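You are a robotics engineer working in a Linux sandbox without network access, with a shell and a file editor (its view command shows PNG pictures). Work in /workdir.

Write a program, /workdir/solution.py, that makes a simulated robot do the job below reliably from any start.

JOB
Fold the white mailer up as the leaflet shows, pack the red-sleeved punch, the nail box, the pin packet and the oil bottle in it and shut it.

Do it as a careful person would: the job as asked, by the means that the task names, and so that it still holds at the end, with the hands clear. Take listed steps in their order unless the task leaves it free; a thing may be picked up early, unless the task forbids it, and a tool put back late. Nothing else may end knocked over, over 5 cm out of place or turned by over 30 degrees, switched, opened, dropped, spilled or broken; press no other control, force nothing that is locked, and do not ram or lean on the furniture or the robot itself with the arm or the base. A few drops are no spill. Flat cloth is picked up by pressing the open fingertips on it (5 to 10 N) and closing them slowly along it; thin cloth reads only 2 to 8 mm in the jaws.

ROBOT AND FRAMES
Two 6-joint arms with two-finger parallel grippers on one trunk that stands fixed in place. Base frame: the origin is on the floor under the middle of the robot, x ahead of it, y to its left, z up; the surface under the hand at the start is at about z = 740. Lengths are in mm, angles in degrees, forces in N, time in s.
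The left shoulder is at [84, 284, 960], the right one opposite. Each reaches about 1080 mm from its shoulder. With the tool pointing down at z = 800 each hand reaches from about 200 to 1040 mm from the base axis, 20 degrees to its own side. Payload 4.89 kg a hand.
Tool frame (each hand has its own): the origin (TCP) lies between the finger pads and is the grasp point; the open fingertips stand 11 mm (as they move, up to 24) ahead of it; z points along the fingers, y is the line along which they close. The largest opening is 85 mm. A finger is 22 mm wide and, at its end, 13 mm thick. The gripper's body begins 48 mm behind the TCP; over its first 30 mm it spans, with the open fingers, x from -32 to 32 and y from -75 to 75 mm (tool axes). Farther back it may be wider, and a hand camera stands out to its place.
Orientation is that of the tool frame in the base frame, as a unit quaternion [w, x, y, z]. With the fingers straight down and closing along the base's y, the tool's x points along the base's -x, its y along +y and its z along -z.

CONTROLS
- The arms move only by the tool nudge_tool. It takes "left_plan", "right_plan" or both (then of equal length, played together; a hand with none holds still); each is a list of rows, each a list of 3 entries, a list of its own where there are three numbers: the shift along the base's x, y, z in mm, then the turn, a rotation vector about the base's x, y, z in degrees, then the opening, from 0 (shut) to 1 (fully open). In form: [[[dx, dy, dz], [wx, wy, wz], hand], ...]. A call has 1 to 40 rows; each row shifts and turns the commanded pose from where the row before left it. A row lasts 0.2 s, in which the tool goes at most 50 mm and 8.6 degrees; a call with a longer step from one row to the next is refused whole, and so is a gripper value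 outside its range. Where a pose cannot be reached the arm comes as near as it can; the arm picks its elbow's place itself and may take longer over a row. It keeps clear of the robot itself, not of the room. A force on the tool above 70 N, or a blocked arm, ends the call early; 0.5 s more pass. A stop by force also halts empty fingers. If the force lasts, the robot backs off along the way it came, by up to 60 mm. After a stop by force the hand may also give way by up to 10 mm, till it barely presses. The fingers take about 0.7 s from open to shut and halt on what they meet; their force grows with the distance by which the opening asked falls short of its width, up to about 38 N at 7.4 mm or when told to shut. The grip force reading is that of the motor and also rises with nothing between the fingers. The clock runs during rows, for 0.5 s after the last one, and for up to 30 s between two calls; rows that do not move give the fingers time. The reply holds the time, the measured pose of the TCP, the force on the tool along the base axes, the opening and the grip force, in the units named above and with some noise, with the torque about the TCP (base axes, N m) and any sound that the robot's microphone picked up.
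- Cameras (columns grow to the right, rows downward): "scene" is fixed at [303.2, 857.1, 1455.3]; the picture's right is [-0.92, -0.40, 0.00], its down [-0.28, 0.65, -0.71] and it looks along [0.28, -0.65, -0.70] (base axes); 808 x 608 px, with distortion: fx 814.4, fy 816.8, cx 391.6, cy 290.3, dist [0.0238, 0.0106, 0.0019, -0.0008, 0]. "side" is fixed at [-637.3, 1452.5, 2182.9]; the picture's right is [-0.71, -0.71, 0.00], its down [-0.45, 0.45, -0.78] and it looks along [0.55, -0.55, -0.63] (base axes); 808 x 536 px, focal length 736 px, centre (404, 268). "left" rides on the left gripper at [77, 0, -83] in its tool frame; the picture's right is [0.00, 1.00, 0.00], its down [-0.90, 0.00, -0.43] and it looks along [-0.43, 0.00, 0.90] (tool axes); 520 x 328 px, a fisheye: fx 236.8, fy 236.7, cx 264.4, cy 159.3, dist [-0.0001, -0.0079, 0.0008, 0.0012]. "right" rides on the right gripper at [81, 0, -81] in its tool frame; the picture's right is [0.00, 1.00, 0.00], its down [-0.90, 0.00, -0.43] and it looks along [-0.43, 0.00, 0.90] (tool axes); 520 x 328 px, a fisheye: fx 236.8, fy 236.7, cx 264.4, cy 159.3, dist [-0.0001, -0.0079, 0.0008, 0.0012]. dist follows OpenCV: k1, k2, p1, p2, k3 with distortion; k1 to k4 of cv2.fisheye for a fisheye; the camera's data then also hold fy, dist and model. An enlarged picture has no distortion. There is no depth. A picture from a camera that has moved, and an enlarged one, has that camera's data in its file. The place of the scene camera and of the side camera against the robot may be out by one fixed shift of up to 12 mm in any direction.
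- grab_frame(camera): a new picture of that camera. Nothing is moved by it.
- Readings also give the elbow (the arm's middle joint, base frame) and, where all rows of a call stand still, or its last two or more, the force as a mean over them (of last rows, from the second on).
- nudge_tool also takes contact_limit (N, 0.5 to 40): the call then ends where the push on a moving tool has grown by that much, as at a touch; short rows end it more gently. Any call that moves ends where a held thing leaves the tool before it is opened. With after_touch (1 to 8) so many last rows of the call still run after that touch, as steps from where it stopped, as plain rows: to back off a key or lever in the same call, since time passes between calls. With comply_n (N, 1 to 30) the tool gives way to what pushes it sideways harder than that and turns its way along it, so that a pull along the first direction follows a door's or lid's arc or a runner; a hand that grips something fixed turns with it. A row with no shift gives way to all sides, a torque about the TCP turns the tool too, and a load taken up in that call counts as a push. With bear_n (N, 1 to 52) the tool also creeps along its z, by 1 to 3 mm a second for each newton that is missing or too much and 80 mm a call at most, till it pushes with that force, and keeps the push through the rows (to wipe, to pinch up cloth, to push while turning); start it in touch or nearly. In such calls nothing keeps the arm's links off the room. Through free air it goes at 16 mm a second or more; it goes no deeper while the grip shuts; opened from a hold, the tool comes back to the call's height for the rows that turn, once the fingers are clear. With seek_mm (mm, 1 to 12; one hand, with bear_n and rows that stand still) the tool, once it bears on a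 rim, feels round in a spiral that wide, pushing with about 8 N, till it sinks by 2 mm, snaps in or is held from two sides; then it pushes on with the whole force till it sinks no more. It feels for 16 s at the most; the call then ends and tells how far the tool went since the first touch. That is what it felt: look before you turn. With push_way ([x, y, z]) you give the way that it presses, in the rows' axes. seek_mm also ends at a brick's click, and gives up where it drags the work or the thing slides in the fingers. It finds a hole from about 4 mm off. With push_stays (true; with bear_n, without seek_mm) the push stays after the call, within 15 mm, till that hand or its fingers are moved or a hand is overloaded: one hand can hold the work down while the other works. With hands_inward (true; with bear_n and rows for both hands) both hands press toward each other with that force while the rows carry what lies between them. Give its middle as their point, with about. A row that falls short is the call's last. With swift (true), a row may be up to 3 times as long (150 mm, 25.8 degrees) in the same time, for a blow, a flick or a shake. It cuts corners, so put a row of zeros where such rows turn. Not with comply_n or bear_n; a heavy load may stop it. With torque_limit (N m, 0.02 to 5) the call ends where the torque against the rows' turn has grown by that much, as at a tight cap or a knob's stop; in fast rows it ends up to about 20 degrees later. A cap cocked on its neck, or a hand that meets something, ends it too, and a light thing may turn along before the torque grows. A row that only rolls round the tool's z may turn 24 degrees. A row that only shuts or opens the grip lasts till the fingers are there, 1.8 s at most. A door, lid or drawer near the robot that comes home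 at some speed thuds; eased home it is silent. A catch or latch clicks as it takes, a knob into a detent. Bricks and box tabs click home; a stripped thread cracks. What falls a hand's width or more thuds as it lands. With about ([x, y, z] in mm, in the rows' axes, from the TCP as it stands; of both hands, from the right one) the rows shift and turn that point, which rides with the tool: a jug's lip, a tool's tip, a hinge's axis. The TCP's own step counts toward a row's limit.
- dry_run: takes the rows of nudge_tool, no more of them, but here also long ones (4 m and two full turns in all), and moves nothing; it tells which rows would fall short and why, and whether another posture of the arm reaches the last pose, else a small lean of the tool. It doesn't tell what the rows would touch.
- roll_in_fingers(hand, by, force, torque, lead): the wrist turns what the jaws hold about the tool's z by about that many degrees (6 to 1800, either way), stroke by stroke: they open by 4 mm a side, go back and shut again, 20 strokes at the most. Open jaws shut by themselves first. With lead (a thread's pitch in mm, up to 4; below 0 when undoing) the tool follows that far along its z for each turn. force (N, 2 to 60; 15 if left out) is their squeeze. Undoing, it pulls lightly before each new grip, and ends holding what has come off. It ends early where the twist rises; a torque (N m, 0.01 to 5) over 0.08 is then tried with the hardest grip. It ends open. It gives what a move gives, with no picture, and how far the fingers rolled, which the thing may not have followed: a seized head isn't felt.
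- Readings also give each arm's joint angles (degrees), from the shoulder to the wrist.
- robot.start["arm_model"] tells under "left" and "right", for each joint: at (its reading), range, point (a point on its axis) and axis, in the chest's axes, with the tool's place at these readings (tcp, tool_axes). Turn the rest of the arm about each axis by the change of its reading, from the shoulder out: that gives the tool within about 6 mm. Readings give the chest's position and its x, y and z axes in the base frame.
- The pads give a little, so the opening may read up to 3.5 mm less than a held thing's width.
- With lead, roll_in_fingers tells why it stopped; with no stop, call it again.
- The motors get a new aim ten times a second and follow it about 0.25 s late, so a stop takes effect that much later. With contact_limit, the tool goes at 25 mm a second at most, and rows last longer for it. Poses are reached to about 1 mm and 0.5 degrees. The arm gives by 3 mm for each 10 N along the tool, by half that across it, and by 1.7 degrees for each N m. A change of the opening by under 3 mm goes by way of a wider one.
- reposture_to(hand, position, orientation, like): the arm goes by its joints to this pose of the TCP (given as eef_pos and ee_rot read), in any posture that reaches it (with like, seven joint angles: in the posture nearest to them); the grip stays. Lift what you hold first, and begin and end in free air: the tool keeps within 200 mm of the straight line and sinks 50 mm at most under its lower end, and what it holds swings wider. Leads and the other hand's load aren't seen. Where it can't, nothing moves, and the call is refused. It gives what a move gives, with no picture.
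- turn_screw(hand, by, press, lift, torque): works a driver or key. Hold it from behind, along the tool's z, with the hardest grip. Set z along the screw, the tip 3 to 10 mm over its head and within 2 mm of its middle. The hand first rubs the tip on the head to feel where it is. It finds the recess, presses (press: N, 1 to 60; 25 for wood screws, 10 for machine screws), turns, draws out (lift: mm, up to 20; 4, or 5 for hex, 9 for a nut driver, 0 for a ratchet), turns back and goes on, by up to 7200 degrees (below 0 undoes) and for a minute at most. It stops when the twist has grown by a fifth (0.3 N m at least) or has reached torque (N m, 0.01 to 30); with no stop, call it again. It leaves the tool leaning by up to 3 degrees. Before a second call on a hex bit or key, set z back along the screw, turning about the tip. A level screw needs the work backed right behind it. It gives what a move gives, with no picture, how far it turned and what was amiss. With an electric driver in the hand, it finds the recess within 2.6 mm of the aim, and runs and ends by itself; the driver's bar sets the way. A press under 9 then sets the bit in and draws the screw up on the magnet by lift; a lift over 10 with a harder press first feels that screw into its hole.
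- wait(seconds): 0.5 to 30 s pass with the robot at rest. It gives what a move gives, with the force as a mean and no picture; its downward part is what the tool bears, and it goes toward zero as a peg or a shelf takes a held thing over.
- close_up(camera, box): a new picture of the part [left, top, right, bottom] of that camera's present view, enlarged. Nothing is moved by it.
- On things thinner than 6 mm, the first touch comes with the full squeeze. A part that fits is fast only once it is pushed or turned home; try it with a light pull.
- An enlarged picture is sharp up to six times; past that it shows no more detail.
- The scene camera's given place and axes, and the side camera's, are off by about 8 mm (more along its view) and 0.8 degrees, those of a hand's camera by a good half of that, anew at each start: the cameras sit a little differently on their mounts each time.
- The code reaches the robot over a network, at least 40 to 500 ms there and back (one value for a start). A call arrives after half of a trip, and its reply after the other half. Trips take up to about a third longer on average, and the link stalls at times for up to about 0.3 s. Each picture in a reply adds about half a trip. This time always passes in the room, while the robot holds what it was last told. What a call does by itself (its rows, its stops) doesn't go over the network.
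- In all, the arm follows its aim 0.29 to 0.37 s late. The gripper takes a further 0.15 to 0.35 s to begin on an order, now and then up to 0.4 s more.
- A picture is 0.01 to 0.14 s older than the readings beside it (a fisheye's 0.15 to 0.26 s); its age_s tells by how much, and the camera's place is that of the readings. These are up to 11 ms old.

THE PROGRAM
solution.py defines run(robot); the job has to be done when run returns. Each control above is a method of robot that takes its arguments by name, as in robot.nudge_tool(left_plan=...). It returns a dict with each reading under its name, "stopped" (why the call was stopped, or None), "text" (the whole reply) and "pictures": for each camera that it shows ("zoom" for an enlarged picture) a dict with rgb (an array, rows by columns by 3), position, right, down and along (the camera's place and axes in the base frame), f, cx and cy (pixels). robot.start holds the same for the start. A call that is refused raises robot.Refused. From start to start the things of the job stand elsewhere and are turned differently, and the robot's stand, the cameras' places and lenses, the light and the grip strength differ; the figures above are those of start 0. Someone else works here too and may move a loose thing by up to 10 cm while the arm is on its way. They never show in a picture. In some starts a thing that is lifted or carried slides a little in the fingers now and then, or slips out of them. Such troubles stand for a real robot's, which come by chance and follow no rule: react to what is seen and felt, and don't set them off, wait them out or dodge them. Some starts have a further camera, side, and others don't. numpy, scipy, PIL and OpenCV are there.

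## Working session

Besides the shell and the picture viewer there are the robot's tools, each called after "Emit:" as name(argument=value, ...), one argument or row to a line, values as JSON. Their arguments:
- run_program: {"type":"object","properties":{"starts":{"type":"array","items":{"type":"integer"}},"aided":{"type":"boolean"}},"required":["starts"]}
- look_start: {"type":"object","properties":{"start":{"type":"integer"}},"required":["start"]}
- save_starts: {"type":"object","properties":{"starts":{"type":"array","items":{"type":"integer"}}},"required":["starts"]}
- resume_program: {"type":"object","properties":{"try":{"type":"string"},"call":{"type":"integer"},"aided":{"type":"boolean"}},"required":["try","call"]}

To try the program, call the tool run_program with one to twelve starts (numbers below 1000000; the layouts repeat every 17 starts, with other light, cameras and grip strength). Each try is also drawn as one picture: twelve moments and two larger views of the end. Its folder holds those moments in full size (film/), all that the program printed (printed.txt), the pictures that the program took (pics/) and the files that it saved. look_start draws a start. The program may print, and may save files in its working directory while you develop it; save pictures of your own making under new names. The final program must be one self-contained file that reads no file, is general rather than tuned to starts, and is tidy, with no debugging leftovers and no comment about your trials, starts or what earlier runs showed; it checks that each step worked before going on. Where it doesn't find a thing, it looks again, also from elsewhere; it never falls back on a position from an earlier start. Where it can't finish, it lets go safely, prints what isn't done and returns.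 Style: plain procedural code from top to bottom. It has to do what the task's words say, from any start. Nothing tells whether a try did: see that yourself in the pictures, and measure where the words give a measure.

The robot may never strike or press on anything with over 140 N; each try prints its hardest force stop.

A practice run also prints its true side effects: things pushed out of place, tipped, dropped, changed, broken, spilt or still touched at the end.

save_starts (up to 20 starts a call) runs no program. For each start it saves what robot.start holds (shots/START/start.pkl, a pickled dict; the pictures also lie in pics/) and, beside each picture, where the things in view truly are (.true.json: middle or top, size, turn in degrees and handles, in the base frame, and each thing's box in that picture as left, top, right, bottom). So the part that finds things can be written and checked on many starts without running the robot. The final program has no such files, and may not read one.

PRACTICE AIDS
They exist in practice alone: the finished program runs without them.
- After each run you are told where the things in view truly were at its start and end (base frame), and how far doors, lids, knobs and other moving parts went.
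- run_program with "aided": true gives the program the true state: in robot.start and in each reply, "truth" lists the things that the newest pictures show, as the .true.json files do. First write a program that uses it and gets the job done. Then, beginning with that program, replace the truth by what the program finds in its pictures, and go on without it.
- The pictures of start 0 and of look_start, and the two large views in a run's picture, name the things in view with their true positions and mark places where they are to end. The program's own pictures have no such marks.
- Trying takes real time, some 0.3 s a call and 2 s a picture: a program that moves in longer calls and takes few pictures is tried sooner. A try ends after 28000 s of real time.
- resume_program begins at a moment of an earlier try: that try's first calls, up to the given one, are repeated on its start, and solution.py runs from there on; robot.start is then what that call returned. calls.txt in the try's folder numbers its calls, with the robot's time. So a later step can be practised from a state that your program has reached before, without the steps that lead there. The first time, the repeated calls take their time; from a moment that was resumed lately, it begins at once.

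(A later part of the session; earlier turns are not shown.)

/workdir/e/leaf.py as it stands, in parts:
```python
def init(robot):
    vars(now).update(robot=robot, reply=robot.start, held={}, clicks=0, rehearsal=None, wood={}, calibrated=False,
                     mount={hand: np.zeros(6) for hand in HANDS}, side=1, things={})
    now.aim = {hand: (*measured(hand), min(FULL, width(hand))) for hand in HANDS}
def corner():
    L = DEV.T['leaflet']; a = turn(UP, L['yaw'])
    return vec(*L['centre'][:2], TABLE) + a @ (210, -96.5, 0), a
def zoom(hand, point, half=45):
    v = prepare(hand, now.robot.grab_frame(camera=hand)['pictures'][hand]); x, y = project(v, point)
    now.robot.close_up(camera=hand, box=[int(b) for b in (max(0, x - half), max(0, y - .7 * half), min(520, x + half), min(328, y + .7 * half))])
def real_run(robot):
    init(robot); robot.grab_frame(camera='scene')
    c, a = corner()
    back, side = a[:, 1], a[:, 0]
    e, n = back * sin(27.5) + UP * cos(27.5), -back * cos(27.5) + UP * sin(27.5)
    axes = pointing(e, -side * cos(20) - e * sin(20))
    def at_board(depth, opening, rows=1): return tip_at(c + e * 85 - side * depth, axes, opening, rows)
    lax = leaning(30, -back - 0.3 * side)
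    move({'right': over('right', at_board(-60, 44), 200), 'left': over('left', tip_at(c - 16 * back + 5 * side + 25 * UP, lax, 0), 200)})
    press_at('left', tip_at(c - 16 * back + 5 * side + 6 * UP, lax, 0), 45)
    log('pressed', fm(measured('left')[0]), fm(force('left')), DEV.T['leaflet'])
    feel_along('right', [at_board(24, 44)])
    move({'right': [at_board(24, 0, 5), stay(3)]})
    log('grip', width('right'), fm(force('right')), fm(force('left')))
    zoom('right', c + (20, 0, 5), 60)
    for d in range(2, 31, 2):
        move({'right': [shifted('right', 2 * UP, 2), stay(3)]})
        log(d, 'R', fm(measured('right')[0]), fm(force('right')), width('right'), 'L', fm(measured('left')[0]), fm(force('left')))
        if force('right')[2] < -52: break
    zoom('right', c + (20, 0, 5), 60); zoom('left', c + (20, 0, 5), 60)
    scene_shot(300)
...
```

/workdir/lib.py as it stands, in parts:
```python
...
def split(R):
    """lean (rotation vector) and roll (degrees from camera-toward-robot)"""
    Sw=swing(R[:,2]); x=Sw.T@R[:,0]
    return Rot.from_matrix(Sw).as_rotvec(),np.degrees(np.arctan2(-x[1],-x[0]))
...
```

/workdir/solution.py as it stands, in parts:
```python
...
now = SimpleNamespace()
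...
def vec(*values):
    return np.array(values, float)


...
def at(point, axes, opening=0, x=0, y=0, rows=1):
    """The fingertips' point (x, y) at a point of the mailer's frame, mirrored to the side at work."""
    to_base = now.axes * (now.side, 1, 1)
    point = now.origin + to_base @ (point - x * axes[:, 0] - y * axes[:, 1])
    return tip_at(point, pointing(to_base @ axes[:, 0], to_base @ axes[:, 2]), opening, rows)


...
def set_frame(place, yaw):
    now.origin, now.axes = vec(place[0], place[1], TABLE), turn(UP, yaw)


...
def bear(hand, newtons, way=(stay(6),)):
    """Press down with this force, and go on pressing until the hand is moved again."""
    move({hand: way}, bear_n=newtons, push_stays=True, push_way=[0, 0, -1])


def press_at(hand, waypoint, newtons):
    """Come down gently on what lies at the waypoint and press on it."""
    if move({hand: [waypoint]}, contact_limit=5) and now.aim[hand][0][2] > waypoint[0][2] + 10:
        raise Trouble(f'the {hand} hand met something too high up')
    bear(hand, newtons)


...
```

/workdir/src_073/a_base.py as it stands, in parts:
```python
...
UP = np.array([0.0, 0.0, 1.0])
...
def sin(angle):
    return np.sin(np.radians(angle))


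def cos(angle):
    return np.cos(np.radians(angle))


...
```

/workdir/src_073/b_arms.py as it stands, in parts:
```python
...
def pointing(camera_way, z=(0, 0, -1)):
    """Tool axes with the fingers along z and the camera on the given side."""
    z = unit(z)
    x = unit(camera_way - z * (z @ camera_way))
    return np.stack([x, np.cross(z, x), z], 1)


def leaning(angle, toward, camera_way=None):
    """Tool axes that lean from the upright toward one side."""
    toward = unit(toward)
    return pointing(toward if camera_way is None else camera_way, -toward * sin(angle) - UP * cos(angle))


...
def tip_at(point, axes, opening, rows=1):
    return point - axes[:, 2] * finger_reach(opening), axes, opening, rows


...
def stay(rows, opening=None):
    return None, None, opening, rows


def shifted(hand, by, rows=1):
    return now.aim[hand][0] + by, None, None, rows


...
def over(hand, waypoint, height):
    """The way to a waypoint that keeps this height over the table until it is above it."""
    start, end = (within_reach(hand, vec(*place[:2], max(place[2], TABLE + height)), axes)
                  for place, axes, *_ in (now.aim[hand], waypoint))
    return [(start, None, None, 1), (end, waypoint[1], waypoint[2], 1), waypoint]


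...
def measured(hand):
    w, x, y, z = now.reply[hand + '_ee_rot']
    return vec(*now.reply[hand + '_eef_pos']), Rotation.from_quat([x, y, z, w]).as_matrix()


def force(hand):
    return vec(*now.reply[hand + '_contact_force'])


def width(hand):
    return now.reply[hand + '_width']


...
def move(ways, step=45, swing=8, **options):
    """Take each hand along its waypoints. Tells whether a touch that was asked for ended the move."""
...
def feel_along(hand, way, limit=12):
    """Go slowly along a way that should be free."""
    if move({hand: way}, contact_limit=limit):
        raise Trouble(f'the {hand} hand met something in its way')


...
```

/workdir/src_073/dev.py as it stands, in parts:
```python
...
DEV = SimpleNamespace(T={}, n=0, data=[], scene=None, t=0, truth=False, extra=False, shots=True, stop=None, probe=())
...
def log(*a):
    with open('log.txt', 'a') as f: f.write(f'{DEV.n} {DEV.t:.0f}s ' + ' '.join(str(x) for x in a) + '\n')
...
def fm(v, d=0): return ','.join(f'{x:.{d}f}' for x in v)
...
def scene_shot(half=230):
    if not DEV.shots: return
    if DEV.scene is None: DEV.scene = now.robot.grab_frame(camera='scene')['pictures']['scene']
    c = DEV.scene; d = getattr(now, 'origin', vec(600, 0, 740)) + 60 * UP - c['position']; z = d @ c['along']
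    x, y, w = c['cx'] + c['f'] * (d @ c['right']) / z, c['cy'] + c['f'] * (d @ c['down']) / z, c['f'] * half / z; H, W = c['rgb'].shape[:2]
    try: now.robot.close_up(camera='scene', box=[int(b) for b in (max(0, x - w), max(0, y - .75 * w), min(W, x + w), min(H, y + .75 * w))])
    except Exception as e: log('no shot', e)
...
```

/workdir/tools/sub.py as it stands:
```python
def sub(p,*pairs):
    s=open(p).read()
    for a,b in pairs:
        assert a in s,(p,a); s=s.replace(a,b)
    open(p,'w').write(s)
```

Emit:
run_program(
  starts=[15,10],
  aided=true,
)

```text
start 15: the program ran to its end; ended at 8 s after 6 calls; force stops 1, the hardest at 70 N; side effects: set box left side is still touched; set box left roll is still touched; set box left inner is still touched; picture: runs/076_start15/film.png
truly, at the start (base frame, mm): white mailer middle [673.0, -43.0, 743.0], turned -116.0 degrees; red-sleeved punch middle [755.0, -332.0, 762.0], turned 172.0 degrees; white mailer inside top [676.0, -45.0, 745.0], turned -116.0 degrees; nail box middle [452.0, 122.0, 751.0], turned -111.0 degrees; pin packet middle [527.0, 29.0, 749.0], turned 101.0 degrees; oil bottle middle [641.0, 225.0, 749.0], turned 2.0 degrees; leaflet middle [861.0, 334.0, 873.0], turned -89.0 degrees; white mailer right inner wall middle [581.0, -228.0, 743.0], turned to -0.0 degrees (shut 90.0, open 0.0); white mailer left inner wall middle [764.0, 142.0, 744.0], turned to 0.9 degrees (shut 90.0, open 0.0); white mailer right wall top middle [596.0, -198.0, 743.0], turned to -0.1 degrees (shut 90.0, open 0.0); white mailer left wall top middle [750.0, 112.0, 743.0], turned to -0.0 degrees (shut 90.0, open 0.0); white mailer left front ear middle [652.0, 114.0, 742.0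], turned to 0.3 degrees (shut 90.0, open 0.0); white mailer right outer wall middle [611.0, -168.0, 743.0], turned to -0.0 degrees (shut 90.0, open 0.0); white mailer left outer wall middle [734.0, 82.0, 743.0], turned to -0.0 degrees (shut 90.0, open 0.0); white mailer right back ear middle [693.0, -200.0, 745.0], turned to -0.0 degrees (shut 90.0, open 0.0); white mailer right front ear middle [536.0, -121.0, 742.0], turned to 0.1 degrees (shut 90.0, open 0.0)
truly, at the end (base frame, mm): white mailer middle [675.0, -42.0, 743.0], turned -116.0 degrees; red-sleeved punch middle [755.0, -332.0, 762.0], turned 172.0 degrees; white mailer inside top [679.0, -44.0, 745.0], turned -116.0 degrees; nail box middle [452.0, 122.0, 751.0], turned -111.0 degrees; pin packet middle [527.0, 29.0, 749.0], turned 101.0 degrees; oil bottle middle [641.0, 225.0, 749.0], turned 2.0 degrees; white mailer left wall top middle [751.0, 113.0, 743.0], turned to -0.4 degrees (shut 90.0, open 0.0); white mailer left inner wall middle [766.0, 143.0, 744.0], turned to 1.2 degrees (shut 90.0, open 0.0); white mailer left outer wall middle [736.0, 83.0, 743.0], turned to -0.1 degrees (shut 90.0, open 0.0); white mailer left back ear middle [812.0, 37.0, 745.0], turned to -0.0 degrees (shut 90.0, open 0.0); white mailer left front ear middle [654.0, 115.0, 742.0], turned to 0.3 degrees (shut 90.0, open 0.0); white mailer left lid wing middle [888.0, -13.0, 744.0], turned to -0.0 degrees (shut 90.0, open 0.0); white mailer back wall middle [756.0, -81.0, 745.0], turned to -1.8 degrees (shut 90.0, open 0.0); white mailer lid middle [834.0, -120.0, 744.0], turned to -1.0 degrees (shut 90.0, open 0.0); white mailer front wall middle [595.0, -3.0, 742.0], turned to 1.6 degrees (shut 90.0, open 0.0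); white mailer tuck flap middle [910.0, -157.0, 742.0], turned to 0.0 degrees (shut 90.0, open 0.0)
truly, parts that move: white mailer right inner wall turns from 90 (shut) to 0 (open) degrees: -0 at the start, -0 to -0 on the way, -0 at the end; white mailer left inner wall turns from 90 (shut) to 0 (open) degrees: 0.9 at the start, 0.7 to 0.9 on the way, 0.7 at the end; white mailer right wall top turns from 90 (shut) to 0 (open) degrees: -0.1 at the start, -0.1 to -0.1 on the way, -0.1 at the end; white mailer left wall top turns from 90 (shut) to 0 (open) degrees: -0 at the start, -0.1 to -0 on the way, -0.1 at the end; white mailer left front ear turns from 90 (shut) to 0 (open) degrees: 0.3 at the start, 0.3 to 0.3 on the way, 0.3 at the end; white mailer right outer wall turns from 90 (shut) to 0 (open) degrees: -0 at the start, -0 to -0 on the way, -0 at the end; white mailer left outer wall turns from 90 (shut) to 0 (open) degrees: -0 at the start, -0 to -0 on the way, -0 at the end; white mailer right back ear turns from 90 (shut) to 0 (open) degrees: -0 at the start, -0 to -0 on the way, -0 at the end
STOP stopped in row 4 (left hand): the force on the tool passed its limit at 70 N (the readings are from after the stop); the commanded pose is now the measured one

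start 10: the program ran to its end; ended at 11 s after 6 calls; force stops 1, the hardest at 70 N; side effects: set box lid is still touched; picture: runs/076_start10/film.png
truly, at the start (base frame, mm): white mailer middle [650.0, -16.0, 743.0], turned -44.0 degrees; red-sleeved punch middle [500.0, -309.0, 762.0], turned 8.0 degrees; white mailer inside top [653.0, -13.0, 745.0], turned -44.0 degrees; nail box middle [463.0, 291.0, 751.0], turned 98.0 degrees; pin packet middle [528.0, 397.0, 749.0], turned -179.0 degrees; oil bottle middle [644.0, 333.0, 749.0], turned -32.0 degrees; white mailer right front ear middle [682.0, -171.0, 745.0], turned to -0.0 degrees (shut 90.0, open 0.0); white mailer right wall top middle [774.0, -137.0, 744.0], turned to -0.5 degrees (shut 90.0, open 0.0); white mailer right inner wall middle [798.0, -160.0, 743.0], turned to -0.1 degrees (shut 90.0, open 0.0); white mailer right outer wall middle [750.0, -113.0, 744.0], turned to -1.5 degrees (shut 90.0, open 0.0); white mailer front wall middle [588.0, -80.0, 743.0], turned to 0.1 degrees (shut 90.0, open 0.0); punch rest middle [500.0, -308.0, 745.0], turned 8.0 degrees; white mailer right back ear middle [805.0, -44.0, 745.0], turned to -0.3 degrees (shut 90.0, open 0.0); leaflet middle [844.0, 379.0, 873.0], turned -91.0 degrees; white mailer left lid wing middle [689.0, 195.0, 742.0], turned to -0.0 degrees (shut 90.0, open 0.0); white mailer back wall middle [713.0, 48.0, 743.0], turned to 0.2 degrees (shut 90.0, open 0.0)
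truly, at the end (base frame, mm): white mailer middle [664.0, -8.0, 744.0], turned -42.0 degrees; red-sleeved punch middle [500.0, -309.0, 762.0], turned 8.0 degrees; white mailer inside top [666.0, -5.0, 745.0], turned -42.0 degrees; nail box middle [463.0, 291.0, 751.0], turned 98.0 degrees; pin packet middle [528.0, 397.0, 749.0], turned -179.0 degrees; oil bottle middle [644.0, 333.0, 749.0], turned -32.0 degrees; white mailer left lid wing middle [694.0, 205.0, 742.0], turned to 0.6 degrees (shut 90.0, open 0.0); white mailer lid middle [782.0, 124.0, 745.0], turned to 1.0 degrees (shut 90.0, open 0.0); white mailer left back ear middle [625.0, 146.0, 742.0], turned to 1.3 degrees (shut 90.0, open 0.0); white mailer back wall middle [724.0, 59.0, 744.0], turned to -0.1 degrees (shut 90.0, open 0.0); white mailer right lid wing middle [872.0, 45.0, 747.0], turned to -0.0 degrees (shut 90.0, open 0.0); white mailer tuck flap middle [839.0, 187.0, 750.0], turned to 7.7 degrees (shut 90.0, open 0.0); white mailer right back ear middle [820.0, -30.0, 746.0], turned to -0.5 degrees (shut 90.0, open 0.0); white mailer left outer wall middle [560.0, 86.0, 741.0], turned to 1.2 degrees (shut 90.0, open 0.0); white mailer left wall top middle [535.0, 108.0, 742.0], turned to 0.2 degrees (shut 90.0, open 0.0); white mailer right outer wall middle [767.0, -101.0, 746.0], turned to -1.5 degrees (shut 90.0, open 0.0)
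truly, parts that move: white mailer right front ear turns from 90 (shut) to 0 (open) degrees: -0 at the start, -0 to -0 on the way, -0 at the end; white mailer right wall top turns from 90 (shut) to 0 (open) degrees: -0.5 at the start, -0.5 to -0.5 on the way, -0.5 at the end; white mailer right inner wall turns from 90 (shut) to 0 (open) degrees: -0.1 at the start, -0.1 to -0.1 on the way, -0.1 at the end; white mailer right outer wall turns from 90 (shut) to 0 (open) degrees: -1.5 at the start, -1.5 to -1.5 on the way, -1.5 at the end; white mailer front wall turns from 90 (shut) to 0 (open) degrees: 0.1 at the start, 0.1 to 0.1 on the way, 0.1 at the end; white mailer right back ear turns from 90 (shut) to 0 (open) degrees: -0.3 at the start, -0.3 to -0.3 on the way, -0.3 at the end; white mailer left lid wing turns from 90 (shut) to 0 (open) degrees: -0 at the start, -0 to -0 on the way, -0 at the end; white mailer back wall turns from 90 (shut) to 0 (open) degrees: 0.2 at the start, 0.2 to 0.3 on the way, 0.3 at the end
STOP stopped in row 5 (left hand): the force on the tool passed its limit at 70 N (the readings are from after the stop); the commanded pose is now the measured one
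```

```bash
cd /workdir; ./lg 076 170; cat > /tmp/z.py <<'E'
from PIL import Image; import glob,sys
fs=[sorted(glob.glob(d+'/pics/*zoom*.png')) for d in sorted(glob.glob(f'runs/{sys.argv[1]}*'))]
n=max(map(len,fs)); w=min(600,1900//n); h=int(w*.72)
s=Image.new('RGB',(w*n,h*len(fs)))
for j,r in enumerate(fs):
  for i,f in enumerate(r): s.paste(Image.open(f).convert('RGB').resize((w,h),Image.BICUBIC).point(lambda v:255*(v/255)**0.7),(w*i,h*j))
s.save('v/s.png')
E
python3 /tmp/z.py 076
```

```text
076_start10 17:46
3 8s    * press_at:267<real_run:1695<run:1671 row 1 (left hand): the force on the tool changed by as much as was as
4 10s    * bear:262<press_at:269<real_run:1695 row 5 (left hand): the force on the tool passed its limit at 70 N (th
4 10s PRINT STOP stopped in row 5 (left hand): the force on the tool passed its limit at 70 N (the readings are from after the stop); the commanded pose is now the measur
STOP stopped in row 5 (left hand): the force on the tool passed its limit at 70 N (the readings are from after the stop); the commanded pose is now the measured one
076_start15 17:46
3 7s    * press_at:267<real_run:1695<run:1671 row 1 (left hand): the force on the tool changed by as much as was as
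4 8s    * bear:262<press_at:269<real_run:1695 row 4 (left hand): the force on the tool passed its limit at 70 N (th
4 8s PRINT STOP stopped in row 4 (left hand): the force on the tool passed its limit at 70 N (the readings are from after the stop); the commanded pose is now the measure
STOP stopped in row 4 (left hand): the force on the tool passed its limit at 70 N (the readings are from after the stop); the commanded pose is now the measured one
```

View /workdir/v/s.png

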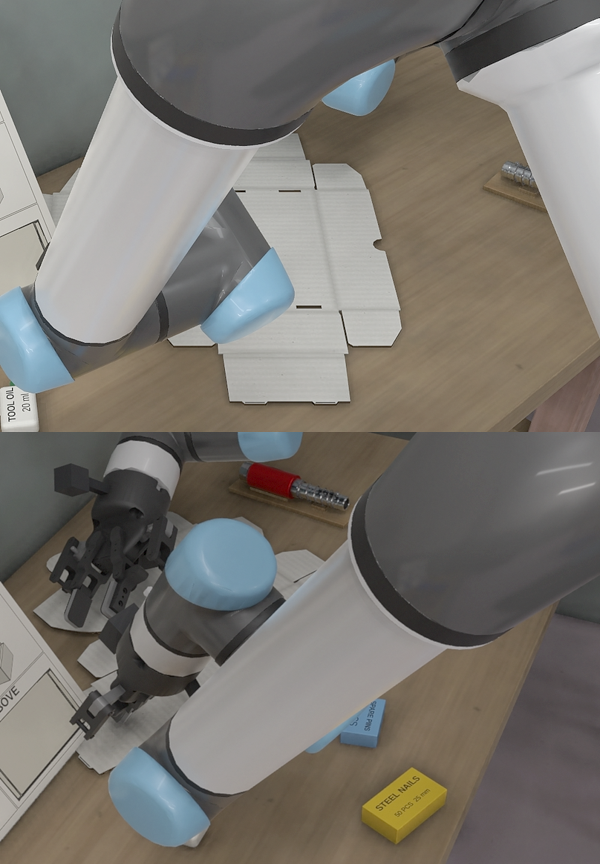

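```bash
cd /workdir; python3 - <<'E'
import sys; sys.path.insert(0,'tools')
from sub import sub
sub('e/leaf.py',("lax, 0), 45)\n","""lax, 0), 20)
    for _ in range(5):
        if force('left')[2] > 42: break
        move({'left': [shifted('left', -2 * UP, 3), stay(3)]}); log(fm(force('left')))
"""))
E
./mk2 src/dev.py e/leaf.py
```

```text
1710 solution.py
```

Emit:
run_program(
  starts=[15],
  aided=true,
)

```text
start 15: the program ran to its end; ended at 13 s after 8 calls; force stops 1, the hardest at 70 N; side effects: set box left side is still touched; set box left roll is still touched; set box left inner is still touched; picture: runs/077_start15/film.png
truly, at the start (base frame, mm): white mailer middle [673.0, -43.0, 743.0], turned -116.0 degrees; red-sleeved punch middle [755.0, -332.0, 762.0], turned 172.0 degrees; white mailer inside top [676.0, -45.0, 745.0], turned -116.0 degrees; nail box middle [452.0, 122.0, 751.0], turned -111.0 degrees; pin packet middle [527.0, 29.0, 749.0], turned 101.0 degrees; oil bottle middle [641.0, 225.0, 749.0], turned 2.0 degrees; leaflet middle [861.0, 334.0, 873.0], turned -89.0 degrees; white mailer right inner wall middle [581.0, -228.0, 743.0], turned to -0.0 degrees (shut 90.0, open 0.0); white mailer left inner wall middle [764.0, 142.0, 744.0], turned to 0.9 degrees (shut 90.0, open 0.0); white mailer right wall top middle [596.0, -198.0, 743.0], turned to -0.1 degrees (shut 90.0, open 0.0); white mailer left wall top middle [750.0, 112.0, 743.0], turned to -0.0 degrees (shut 90.0, open 0.0); white mailer left front ear middle [652.0, 114.0, 742.0], turned to 0.3 degrees (shut 90.0, open 0.0); white mailer right outer wall middle [611.0, -168.0, 743.0], turned to -0.0 degrees (shut 90.0, open 0.0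); white mailer left outer wall middle [734.0, 82.0, 743.0], turned to -0.0 degrees (shut 90.0, open 0.0); white mailer right back ear middle [693.0, -200.0, 745.0], turned to -0.0 degrees (shut 90.0, open 0.0); white mailer right front ear middle [536.0, -121.0, 742.0], turned to 0.1 degrees (shut 90.0, open 0.0)
truly, at the end (base frame, mm): white mailer middle [683.0, -44.0, 743.0], turned -115.0 degrees; red-sleeved punch middle [755.0, -332.0, 762.0], turned 172.0 degrees; white mailer inside top [686.0, -46.0, 745.0], turned -115.0 degrees; nail box middle [452.0, 122.0, 751.0], turned -111.0 degrees; pin packet middle [527.0, 29.0, 749.0], turned 101.0 degrees; oil bottle middle [641.0, 225.0, 749.0], turned 2.0 degrees; white mailer left wall top middle [755.0, 113.0, 743.0], turned to -0.2 degrees (shut 90.0, open 0.0); white mailer left inner wall middle [769.0, 143.0, 744.0], turned to 1.0 degrees (shut 90.0, open 0.0); white mailer left outer wall middle [741.0, 82.0, 743.0], turned to -0.0 degrees (shut 90.0, open 0.0); white mailer left back ear middle [818.0, 38.0, 745.0], turned to -0.0 degrees (shut 90.0, open 0.0); white mailer left front ear middle [658.0, 112.0, 742.0], turned to 0.3 degrees (shut 90.0, open 0.0); white mailer left lid wing middle [895.0, -10.0, 744.0], turned to -0.0 degrees (shut 90.0, open 0.0); white mailer back wall middle [764.0, -82.0, 745.0], turned to -1.7 degrees (shut 90.0, open 0.0); white mailer lid middle [844.0, -118.0, 744.0], turned to -1.0 degrees (shut 90.0, open 0.0); white mailer front wall middle [602.0, -6.0, 742.0], turned to 1.6 degrees (shut 90.0, open 0.0); white mailer tuck flap middle [920.0, -154.0, 742.0], turned to 0.0 degrees (shut 90.0, open 0.0)
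truly, parts that move: white mailer right inner wall turns from 90 (shut) to 0 (open) degrees: -0 at the start, -0 to -0 on the way, -0 at the end; white mailer left inner wall turns from 90 (shut) to 0 (open) degrees: 0.9 at the start, 0.8 to 0.9 on the way, 0.8 at the end; white mailer right wall top turns from 90 (shut) to 0 (open) degrees: -0.1 at the start, -0.1 to -0.1 on the way, -0.1 at the end; white mailer left wall top turns from 90 (shut) to 0 (open) degrees: -0 at the start, -0 to -0 on the way, -0 at the end; white mailer left front ear turns from 90 (shut) to 0 (open) degrees: 0.3 at the start, 0.3 to 0.3 on the way, 0.3 at the end; white mailer right outer wall turns from 90 (shut) to 0 (open) degrees: -0 at the start, -0 to -0 on the way, -0 at the end; white mailer left outer wall turns from 90 (shut) to 0 (open) degrees: -0 at the start, -0 to -0 on the way, -0 at the end; white mailer right back ear turns from 90 (shut) to 0 (open) degrees: -0 at the start, -0 to -0 on the way, -0 at the end
STOP stopped in row 6 (left hand): the force on the tool passed its limit at 70 N (the readings are from after the stop); the commanded pose is now the measured one
```

```bash
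cd /workdir; ./lg 077 170; python3 /tmp/z.py 077
```

```text
077_start15 17:47
3 7s    * press_at:267<real_run:1695<run:1671 row 1 (left hand): the force on the tool changed by as much as was as
5 11s 3,-2,10
6 13s    * real_run:1698<run:1671 row 6 (left hand): the force on the tool passed its limit at 70 N (th
6 13s PRINT STOP stopped in row 6 (left hand): the force on the tool passed its limit at 70 N (the readings are from after the stop); the commanded pose is now the measur
STOP stopped in row 6 (left hand): the force on the tool passed its limit at 70 N (the readings are from after the stop); the commanded pose is now the measured one
```

View /workdir/v/s.png

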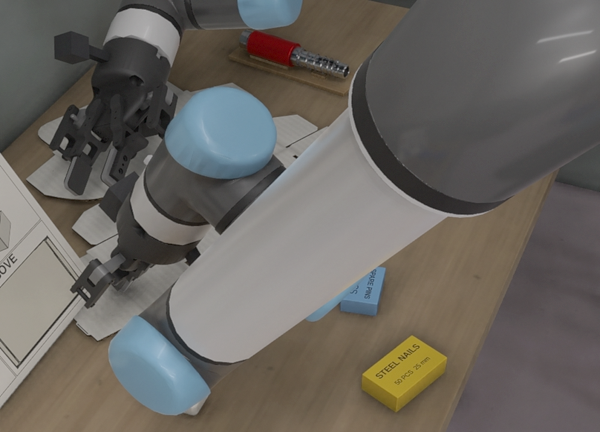

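```bash
cd /workdir; python3 - <<'E'
s=open('e/leaf.py').read().split('def real_run')[0]
s+='''def real_run(robot):
    init(robot); robot.grab_frame(camera='scene')
    c, a = corner()
    back, side = a[:, 1], a[:, 0]
    e, n = back * sin(27.5) + UP * cos(27.5), -back * cos(27.5) + UP * sin(27.5)
    axes = pointing(e, -side * cos(20) - e * sin(20))
    def at_board(depth, opening, rows=1): return tip_at(c + e * 85 - side * depth, axes, opening, rows)
    lax = leaning(20, -back - 0.3 * side)
    def tip(z): return tip_at(c - 16 * back - 8 * side + z * UP, lax, 0)
    move({'right': over('right', at_board(-60, 44), 200), 'left': over('left', tip(40), 200)})
    feel_along('right', [at_board(24, 44)])
    move({'right': [at_board(24, 0, 5), stay(3)]})
    log('grip', width('right'), fm(force('right')), fm(force('left')))
    def state(d): log(d, 'R', fm(measured('right')[0]), fm(force('right')), width('right'), 'L', fm(measured('left')[0]), fm(force('left')), *[f"{k}:{fm(DEV.T[k]['centre'])}" for k in ('left inner wall', 'tuck flap') if k in DEV.T])
    zoom('right', c + (20, 0, 5), 60)
    for d in (4, 8):
        move({'right': [shifted('right', 4 * UP, 2), stay(10)]}); state(d)
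    zoom('right', c + (20, 0, 5), 60)
    move({'left': [tip(20)]}, contact_limit=5); state('L')
    for d in range(10, 36, 2):
        try: move({'right': [shifted('right', 2 * UP, 2), stay(3)]})
        except Trouble as t: log(t)
        state(d)
        if force('right')[2] < -45: break
    zoom('right', c + (20, 0, 5), 60); zoom('left', c + (20, 0, 5), 60)
def withdraw(): scene_shot(300)
'''
open('e/leaf.py','w').write(s)
E
./mk2 src/dev.py e/leaf.py
```

```text
1711 solution.py
```

Emit:
run_program(
  starts=[15],
  aided=true,
)

```text
start 15: the program ran to its end; ended at 43 s after 28 calls; force stops 0; side effects: set box left inner is still touched; set box leaflet is still touched; set box leaflet does not stay where it was left; picture: runs/078_start15/film.png
truly, at the start (base frame, mm): white mailer middle [673.0, -43.0, 743.0], turned -116.0 degrees; red-sleeved punch middle [755.0, -332.0, 762.0], turned 172.0 degrees; white mailer inside top [676.0, -45.0, 745.0], turned -116.0 degrees; nail box middle [452.0, 122.0, 751.0], turned -111.0 degrees; pin packet middle [527.0, 29.0, 749.0], turned 101.0 degrees; oil bottle middle [641.0, 225.0, 749.0], turned 2.0 degrees; leaflet middle [861.0, 334.0, 873.0], turned -89.0 degrees; white mailer right inner wall middle [581.0, -228.0, 743.0], turned to -0.0 degrees (shut 90.0, open 0.0); white mailer left inner wall middle [764.0, 142.0, 744.0], turned to 0.9 degrees (shut 90.0, open 0.0); white mailer right wall top middle [596.0, -198.0, 743.0], turned to -0.1 degrees (shut 90.0, open 0.0); white mailer left wall top middle [750.0, 112.0, 743.0], turned to -0.0 degrees (shut 90.0, open 0.0); white mailer left front ear middle [652.0, 114.0, 742.0], turned to 0.3 degrees (shut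 90.0, open 0.0); white mailer right outer wall middle [611.0, -168.0, 743.0], turned to -0.0 degrees (shut 90.0, open 0.0); white mailer left outer wall middle [734.0, 82.0, 743.0], turned to -0.0 degrees (shut 90.0, open 0.0); white mailer right back ear middle [693.0, -200.0, 745.0], turned to -0.0 degrees (shut 90.0, open 0.0); white mailer right front ear middle [536.0, -121.0, 742.0], turned to 0.1 degrees (shut 90.0, open 0.0)
truly, at the end (base frame, mm): white mailer middle [687.0, -60.0, 758.0], turned -112.0 degrees; red-sleeved punch middle [755.0, -332.0, 762.0], turned 172.0 degrees; white mailer inside top [690.0, -61.0, 760.0], turned -112.0 degrees; nail box middle [452.0, 122.0, 751.0], turned -111.0 degrees; pin packet middle [527.0, 29.0, 749.0], turned 101.0 degrees; oil bottle middle [641.0, 225.0, 749.0], turned 2.0 degrees; white mailer left inner wall middle [765.0, 131.0, 760.0], turned to 0.5 degrees (shut 90.0, open 0.0); white mailer left wall top middle [752.0, 100.0, 759.0], turned to 0.5 degrees (shut 90.0, open 0.0); white mailer left outer wall middle [739.0, 69.0, 759.0], turned to 0.6 degrees (shut 90.0, open 0.0); white mailer left front ear middle [656.0, 94.0, 746.0], turned to 0.1 degrees (shut 90.0, open 0.0); white mailer left back ear middle [817.0, 28.0, 772.0], turned to -0.1 degrees (shut 90.0, open 0.0); white mailer left lid wing middle [896.0, -17.0, 782.0], turned to -0.0 degrees (shut 90.0, open 0.0); leaflet middle [841.0, 336.0, 886.0], turned -87.0 degrees; white mailer front wall middle [605.0, -26.0, 745.0], turned to 2.0 degrees (shut 90.0, open 0.0); white mailer back wall middle [769.0, -94.0, 772.0], turned to -1.9 degrees (shut 90.0, open 0.0); white mailer lid middle [849.0, -127.0, 781.0], turned to -1.2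 degrees (shut 90.0, open 0.0)
truly, parts that move: white mailer right inner wall turns from 90 (shut) to 0 (open) degrees: -0 at the start, -0 to -0 on the way, -0 at the end; white mailer left inner wall turns from 90 (shut) to 0 (open) degrees: 0.9 at the start, 0.7 to 0.9 on the way, 0.7 at the end; white mailer right wall top turns from 90 (shut) to 0 (open) degrees: -0.1 at the start, -0.1 to -0.1 on the way, -0.1 at the end; white mailer left wall top turns from 90 (shut) to 0 (open) degrees: -0 at the start, -0.1 to -0 on the way, -0.1 at the end; white mailer left front ear turns from 90 (shut) to 0 (open) degrees: 0.3 at the start, 0.3 to 0.3 on the way, 0.3 at the end; white mailer right outer wall turns from 90 (shut) to 0 (open) degrees: -0 at the start, -0 to -0 on the way, -0 at the end; white mailer left outer wall turns from 90 (shut) to 0 (open) degrees: -0 at the start, -0 to -0 on the way, -0 at the end; white mailer right back ear turns from 90 (shut) to 0 (open) degrees: -0 at the start, -0 to -0 on the way, -0 at the end
```

```bash
cd /workdir; ./lg 078 170; python3 /tmp/z.py 078
```

```text
078_start15 17:51
4 13s grip 3.7 2,1,0 0,0,1
7 16s 4 R 811,124,825 1,1,-2 3.5 L 744,132,803 -0,0,-0 left inner wall:767,143,746
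8 19s 8 R 810,125,830 -0,-0,-1 3.5 L 744,132,803 1,1,0 left inner wall:768,142,749
11 21s L R 810,125,830 -0,-0,-1 3.5 L 744,133,783 0,-0,-0 left inner wall:768,142,749
12 23s 10 R 810,124,830 0,0,-2 3.5 L 744,133,783 1,-0,1 left inner wall:769,142,751
13 24s 12 R 811,125,833 0,-1,-2 3.5 L 744,133,783 -0,0,0 left inner wall:769,142,753
14 26s 14 R 811,125,835 0,0,-3 3.5 L 744,133,783 0,0,0 left inner wall:770,141,756
15 28s 16 R 810,124,836 1,0,-4 3.5 L 744,133,783 0,1,0 left inner wall:770,141,757
16 29s 18 R 811,124,838 0,-0,-4 3.5 L 744,133,783 -0,-0,1 left inner wall:770,140,758
17 31s 20 R 810,123,841 0,-1,-4 2.8 L 744,134,784 1,0,2 left inner wall:770,139,760
18 33s 22 R 811,124,843 1,-1,-4 2.8 L 744,134,784 1,0,0 left inner wall:770,138,760
19 34s 24 R 810,124,843 1,-2,-10 2.8 L 744,134,784 -0,2,8 left inner wall:769,137,760
20 36s 26 R 811,125,846 1,-2,-6 2.8 L 744,134,784 2,0,3 left inner wall:768,136,761
21 38s 28 R 809,125,848 -0,-1,-8 3.2 L 744,134,784 -1,2,7 left inner wall:767,135,761
22 40s 30 R 811,124,850 0,-3,-6 3.2 L 744,134,784 1,2,5 left inner wall:766,133,760
23 41s 32 R 811,126,852 -0,-1,-7 2.7 L 744,132,785 2,-0,2 left inner wall:765,132,760
24 43s 34 R 810,125,854 -1,-2,-11 3.4 L 744,132,785 -4,3,12 left inner wall:765,131,760
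```

View /workdir/v/s.png

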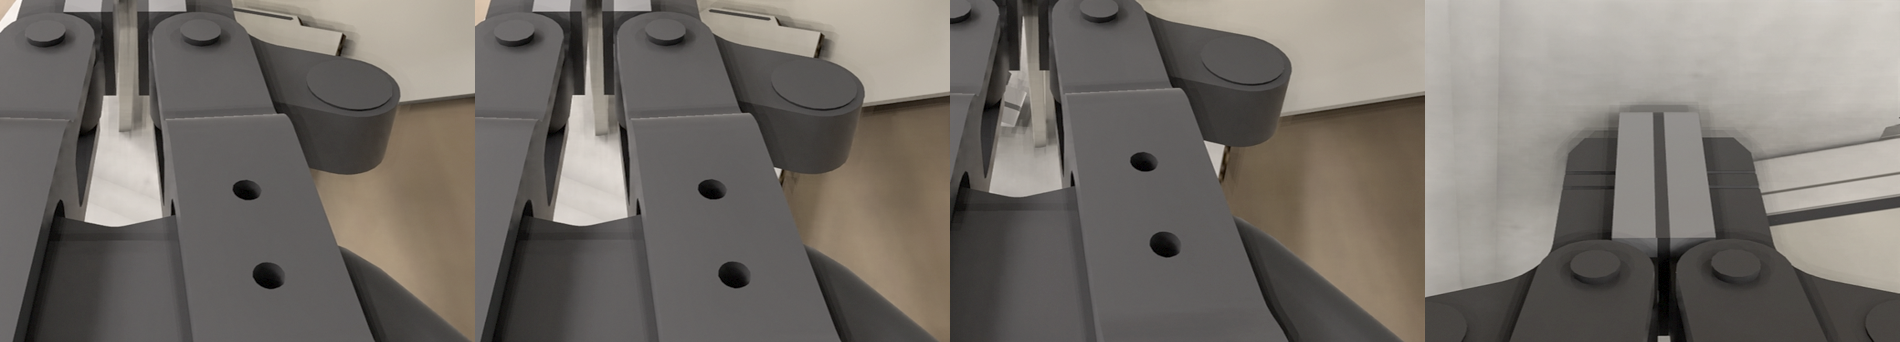

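```bash
cd /workdir; grep -A4 "^def beside_leaflet" runs/066_start15/solution.py; python3 - <<'E'
s=open('e/leaf.py').read().split('def real_run')[0]
s+='''def real_run(robot):
    init(robot); robot.grab_frame(camera='scene')
    c, a = corner()
    def true():
        m = DEV.T['white mailer']; set_frame(m['centre'], m['yaw'])
    def slots(h, o=26, rows=1, u=101):
        return at((u, 0, h), leaning(45, (1, 0, 0), (-1, 0, 0)), o, x=-11, rows=rows)
    def stop(y, z): return tip_at(c + (8, y, z), leaning(10, (-1, 0, 0)), 0)
    true()
    move({'right': over('right', slots(24, 48, u=99), 160), 'left': over('left', stop(-35, 110), 150)})
    true()
    press_at('right', slots(7, 48, u=99), 5)
    bear('right', 5, [shifted('right', 6 * now.axes[:, 0], 4), shifted('right', 0, 4), stay(8, 26), stay(4)])
    log('width', width('right'))
    if width('right') < 33: return
    move({'left': [stop(-35, 16), stop(-18, 16)]}, step=15)
    m0 = vec(*DEV.T['white mailer']['centre']); p0 = measured('right')[0]; gone = 0
    for d in range(30):
        by = np.clip((32 + force('left')[1]) * 0.45, 0, 8); gone += by
        bear('right', 20, [shifted('right', by * vec(-0.15, -1, 0), 4), stay(14)])
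        m = vec(*DEV.T['white mailer']['centre']) - m0
        log(f'{gone:.0f}', 'L', fm(force('left')), fm(measured('left')[0]), 'R', fm(force('right')), fm(measured('right')[0] - p0), 'w', width('right'), 'M', fm(m), DEV.T['white mailer']['yaw'])
        if width('right') < 33 or gone > 130: break
    scene_shot(300)
def withdraw(): scene_shot(300)
'''
open('e/leaf.py','w').write(s)
E
./mk2 src/dev.py e/leaf.py
```

```text
def beside_leaflet(x, y, z=20):
    return tip_at(vec(x + 28, y, TABLE + z), leaning(25, (-1, 0, 0)), 0)


def reach_under_leaflet():
1710 solution.py
```

Emit:
run_program(
  starts=[15,10],
  aided=true,
)

```text
start 15: the program ran to its end; ended at 85 s after 25 calls; force stops 0; side effects: set box right side is still touched; picture: runs/079_start15/film.png
truly, at the start (base frame, mm): white mailer middle [673.0, -43.0, 743.0], turned -116.0 degrees; red-sleeved punch middle [755.0, -332.0, 762.0], turned 172.0 degrees; white mailer inside top [676.0, -45.0, 745.0], turned -116.0 degrees; nail box middle [452.0, 122.0, 751.0], turned -111.0 degrees; pin packet middle [527.0, 29.0, 749.0], turned 101.0 degrees; oil bottle middle [641.0, 225.0, 749.0], turned 2.0 degrees; leaflet middle [861.0, 334.0, 873.0], turned -89.0 degrees; white mailer right inner wall middle [581.0, -228.0, 743.0], turned to -0.0 degrees (shut 90.0, open 0.0); white mailer left inner wall middle [764.0, 142.0, 744.0], turned to 0.9 degrees (shut 90.0, open 0.0); white mailer right wall top middle [596.0, -198.0, 743.0], turned to -0.1 degrees (shut 90.0, open 0.0); white mailer left wall top middle [750.0, 112.0, 743.0], turned to -0.0 degrees (shut 90.0, open 0.0); white mailer left front ear middle [652.0, 114.0, 742.0], turned to 0.3 degrees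 (shut 90.0, open 0.0); white mailer right outer wall middle [611.0, -168.0, 743.0], turned to -0.0 degrees (shut 90.0, open 0.0); white mailer left outer wall middle [734.0, 82.0, 743.0], turned to -0.0 degrees (shut 90.0, open 0.0); white mailer right back ear middle [693.0, -200.0, 745.0], turned to -0.0 degrees (shut 90.0, open 0.0); white mailer right front ear middle [536.0, -121.0, 742.0], turned to 0.1 degrees (shut 90.0, open 0.0)
truly, at the end (base frame, mm): white mailer middle [670.0, -82.0, 744.0], turned -113.0 degrees; red-sleeved punch middle [755.0, -332.0, 762.0], turned 172.0 degrees; white mailer inside top [673.0, -83.0, 746.0], turned -113.0 degrees; nail box middle [452.0, 122.0, 751.0], turned -111.0 degrees; pin packet middle [527.0, 29.0, 749.0], turned 101.0 degrees; oil bottle middle [641.0, 225.0, 749.0], turned 2.0 degrees; white mailer right outer wall middle [615.0, -210.0, 741.0], turned to 1.6 degrees (shut 90.0, open 0.0); white mailer left inner wall middle [750.0, 108.0, 750.0], turned to -1.3 degrees (shut 90.0, open 0.0); white mailer left wall top middle [737.0, 77.0, 750.0], turned to -1.1 degrees (shut 90.0, open 0.0); white mailer right wall top middle [602.0, -241.0, 742.0], turned to 0.1 degrees (shut 90.0, open 0.0); white mailer left outer wall middle [724.0, 46.0, 748.0], turned to 1.0 degrees (shut 90.0, open 0.0); white mailer right inner wall middle [589.0, -271.0, 742.0], turned to 0.0 degrees (shut 90.0, open 0.0); white mailer right front ear middle [537.0, -168.0, 742.0], turned to 1.4 degrees (shut 90.0, open 0.0); white mailer right back ear middle [699.0, -237.0, 742.0], turned to 1.4 degrees (shut 90.0, open 0.0); white mailer left back ear middle [802.0, 4.0, 748.0], turned to -0.0 degrees (shut 90.0, open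 0.0); white mailer left front ear middle [640.0, 73.0, 748.0], turned to 0.2 degrees (shut 90.0, open 0.0)
truly, parts that move: white mailer right inner wall turns from 90 (shut) to 0 (open) degrees: -0 at the start, -0 to -0 on the way, -0 at the end; white mailer left inner wall turns from 90 (shut) to 0 (open) degrees: 0.9 at the start, 0.7 to 0.9 on the way, 0.7 at the end; white mailer right wall top turns from 90 (shut) to 0 (open) degrees: -0.1 at the start, -0.1 to -0.1 on the way, -0.1 at the end; white mailer left wall top turns from 90 (shut) to 0 (open) degrees: -0 at the start, -0.1 to -0 on the way, -0.1 at the end; white mailer left front ear turns from 90 (shut) to 0 (open) degrees: 0.3 at the start, 0.3 to 0.3 on the way, 0.3 at the end; white mailer right outer wall turns from 90 (shut) to 0 (open) degrees: -0 at the start, -0 to -0 on the way, -0 at the end; white mailer left outer wall turns from 90 (shut) to 0 (open) degrees: -0 at the start, -0 to -0 on the way, -0 at the end; white mailer right back ear turns from 90 (shut) to 0 (open) degrees: -0 at the start, -0 to -0 on the way, -0 at the end

start 10: the program ran to its end; ended at 15 s after 5 calls; force stops 0; side effects: set box is still touched; picture: runs/079_start10/film.png
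truly, at the start (base frame, mm): white mailer middle [650.0, -16.0, 743.0], turned -44.0 degrees; red-sleeved punch middle [500.0, -309.0, 762.0], turned 8.0 degrees; white mailer inside top [653.0, -13.0, 745.0], turned -44.0 degrees; nail box middle [463.0, 291.0, 751.0], turned 98.0 degrees; pin packet middle [528.0, 397.0, 749.0], turned -179.0 degrees; oil bottle middle [644.0, 333.0, 749.0], turned -32.0 degrees; white mailer right front ear middle [682.0, -171.0, 745.0], turned to -0.0 degrees (shut 90.0, open 0.0); white mailer right wall top middle [774.0, -137.0, 744.0], turned to -0.5 degrees (shut 90.0, open 0.0); white mailer right inner wall middle [798.0, -160.0, 743.0], turned to -0.1 degrees (shut 90.0, open 0.0); white mailer right outer wall middle [750.0, -113.0, 744.0], turned to -1.5 degrees (shut 90.0, open 0.0); white mailer front wall middle [588.0, -80.0, 743.0], turned to 0.1 degrees (shut 90.0, open 0.0); punch rest middle [500.0, -308.0, 745.0], turned 8.0 degrees; white mailer right back ear middle [805.0, -44.0, 745.0], turned to -0.3 degrees (shut 90.0, open 0.0); leaflet middle [844.0, 379.0, 873.0], turned -91.0 degrees; white mailer left lid wing middle [689.0, 195.0, 742.0], turned to -0.0 degrees (shut 90.0, open 0.0); white mailer back wall middle [713.0, 48.0, 743.0], turned to 0.2 degrees (shut 90.0, open 0.0)
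truly, at the end (base frame, mm): white mailer middle [658.0, -14.0, 742.0], turned -40.0 degrees; red-sleeved punch middle [500.0, -309.0, 762.0], turned 8.0 degrees; white mailer inside top [660.0, -11.0, 743.0], turned -40.0 degrees; nail box middle [463.0, 291.0, 751.0], turned 98.0 degrees; pin packet middle [528.0, 397.0, 749.0], turned -179.0 degrees; oil bottle middle [644.0, 333.0, 749.0], turned -32.0 degrees; white mailer right outer wall middle [765.0, -102.0, 742.0], turned to -0.1 degrees (shut 90.0, open 0.0); white mailer right wall top middle [791.0, -124.0, 742.0], turned to -0.0 degrees (shut 90.0, open 0.0); white mailer right front ear middle [703.0, -165.0, 742.0], turned to 0.0 degrees (shut 90.0, open 0.0); white mailer right back ear middle [815.0, -29.0, 743.0], turned to -0.1 degrees (shut 90.0, open 0.0); white mailer right inner wall middle [817.0, -145.0, 742.0], turned to 0.0 degrees (shut 90.0, open 0.0); white mailer lid middle [771.0, 123.0, 745.0], turned to -2.1 degrees (shut 90.0, open 0.0); white mailer front wall middle [601.0, -83.0, 742.0], turned to 0.6 degrees (shut 90.0, open 0.0); white mailer back wall middle [715.0, 55.0, 743.0], turned to 2.4 degrees (shut 90.0, open 0.0); white mailer tuck flap middle [824.0, 188.0, 749.0], turned to 7.7 degrees (shut 90.0, open 0.0); white mailer left lid wing middle [679.0, 200.0, 745.0], turned to 0.2 degrees (shut 90.0, open 0.0)
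truly, parts that move: white mailer right front ear turns from 90 (shut) to 0 (open) degrees: -0 at the start, -0 to -0 on the way, -0 at the end; white mailer right wall top turns from 90 (shut) to 0 (open) degrees: -0.5 at the start, -0.5 to -0.5 on the way, -0.5 at the end; white mailer right inner wall turns from 90 (shut) to 0 (open) degrees: -0.1 at the start, -0.1 to -0.1 on the way, -0.1 at the end; white mailer right outer wall turns from 90 (shut) to 0 (open) degrees: -1.5 at the start, -1.5 to -1.5 on the way, -1.5 at the end; white mailer front wall turns from 90 (shut) to 0 (open) degrees: 0.1 at the start, 0.1 to 0.1 on the way, 0.1 at the end; white mailer right back ear turns from 90 (shut) to 0 (open) degrees: -0.3 at the start, -0.3 to -0.3 on the way, -0.3 at the end; white mailer left lid wing turns from 90 (shut) to 0 (open) degrees: -0 at the start, -0 to -0 on the way, -0 at the end; white mailer back wall turns from 90 (shut) to 0 (open) degrees: 0.2 at the start, 0.2 to 0.3 on the way, 0.3 at the end
```

```bash
cd /workdir; ./lg 079 140; python3 /tmp/z.py 079
```

```text
079_start10 17:57
5 14s width 29.2
079_start15 17:57
5 13s width 36.7
7 20s 8 L 1,1,-0 772,105,781 R 2,4,20 -2,-5,-2 w 36.7 M -1,-5,0 -116.0
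8 24s 16 L -0,-4,-0 771,103,780 R -0,7,20 -2,-12,-1 w 36.7 M -3,-13,0 -116.0
9 28s 24 L -4,-12,1 771,98,780 R 5,16,20 -2,-19,-1 w 36.7 M -3,-18,1 -116.0
10 33s 32 L -5,-19,0 770,97,779 R 7,22,21 -4,-23,-1 w 36.7 M -4,-23,1 -115.0
11 37s 38 L -9,-24,0 768,95,779 R 11,29,20 -4,-28,-1 w 36.7 M -5,-27,1 -115.0
12 41s 41 L -9,-26,1 768,96,780 R 10,29,20 -4,-30,-1 w 36.7 M -6,-29,1 -115.0
13 46s 44 L -10,-28,1 768,96,780 R 12,31,20 -4,-33,-2 w 36.7 M -6,-31,1 -115.0
14 50s 46 L -10,-28,0 767,95,780 R 10,32,20 -5,-34,-2 w 36.7 M -7,-33,1 -115.0
15 54s 48 L -9,-28,1 768,95,780 R 10,30,21 -5,-37,-1 w 36.7 M -7,-35,1 -115.0
16 58s 50 L -11,-28,2 768,95,780 R 12,32,20 -6,-40,-1 w 36.7 M -7,-37,1 -114.0
17 63s 52 L -10,-29,1 767,94,780 R 12,32,20 -6,-41,-2 w 36.7 M -8,-39,1 -114.0
18 67s 53 L -10,-28,2 767,95,780 R 12,32,20 -4,-42,-2 w 36.7 M -8,-40,1 -114.0
19 71s 55 L -9,-28,1 767,95,780 R 10,33,20 -6,-44,-0 w 36.7 M -8,-41,1 -114.0
20 76s 57 L -10,-28,2 767,95,780 R 10,32,20 -7,-45,-2 w 36.7 M -9,-43,1 -114.0
21 80s 59 L -10,-27,2 767,95,780 R 11,30,21 -7,-49,-1 w 36.3 M -9,-44,1 -114.0
22 84s    * bear:262<real_run:1705<run:1671 row 15 (right hand): the held thing left the tool; the commanded pose
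23 85s 61 L 1,-2,-0 768,96,780 R -2,-1,19 -9,-56,2 w 27.2 M -7,-43,1 -113.0
```

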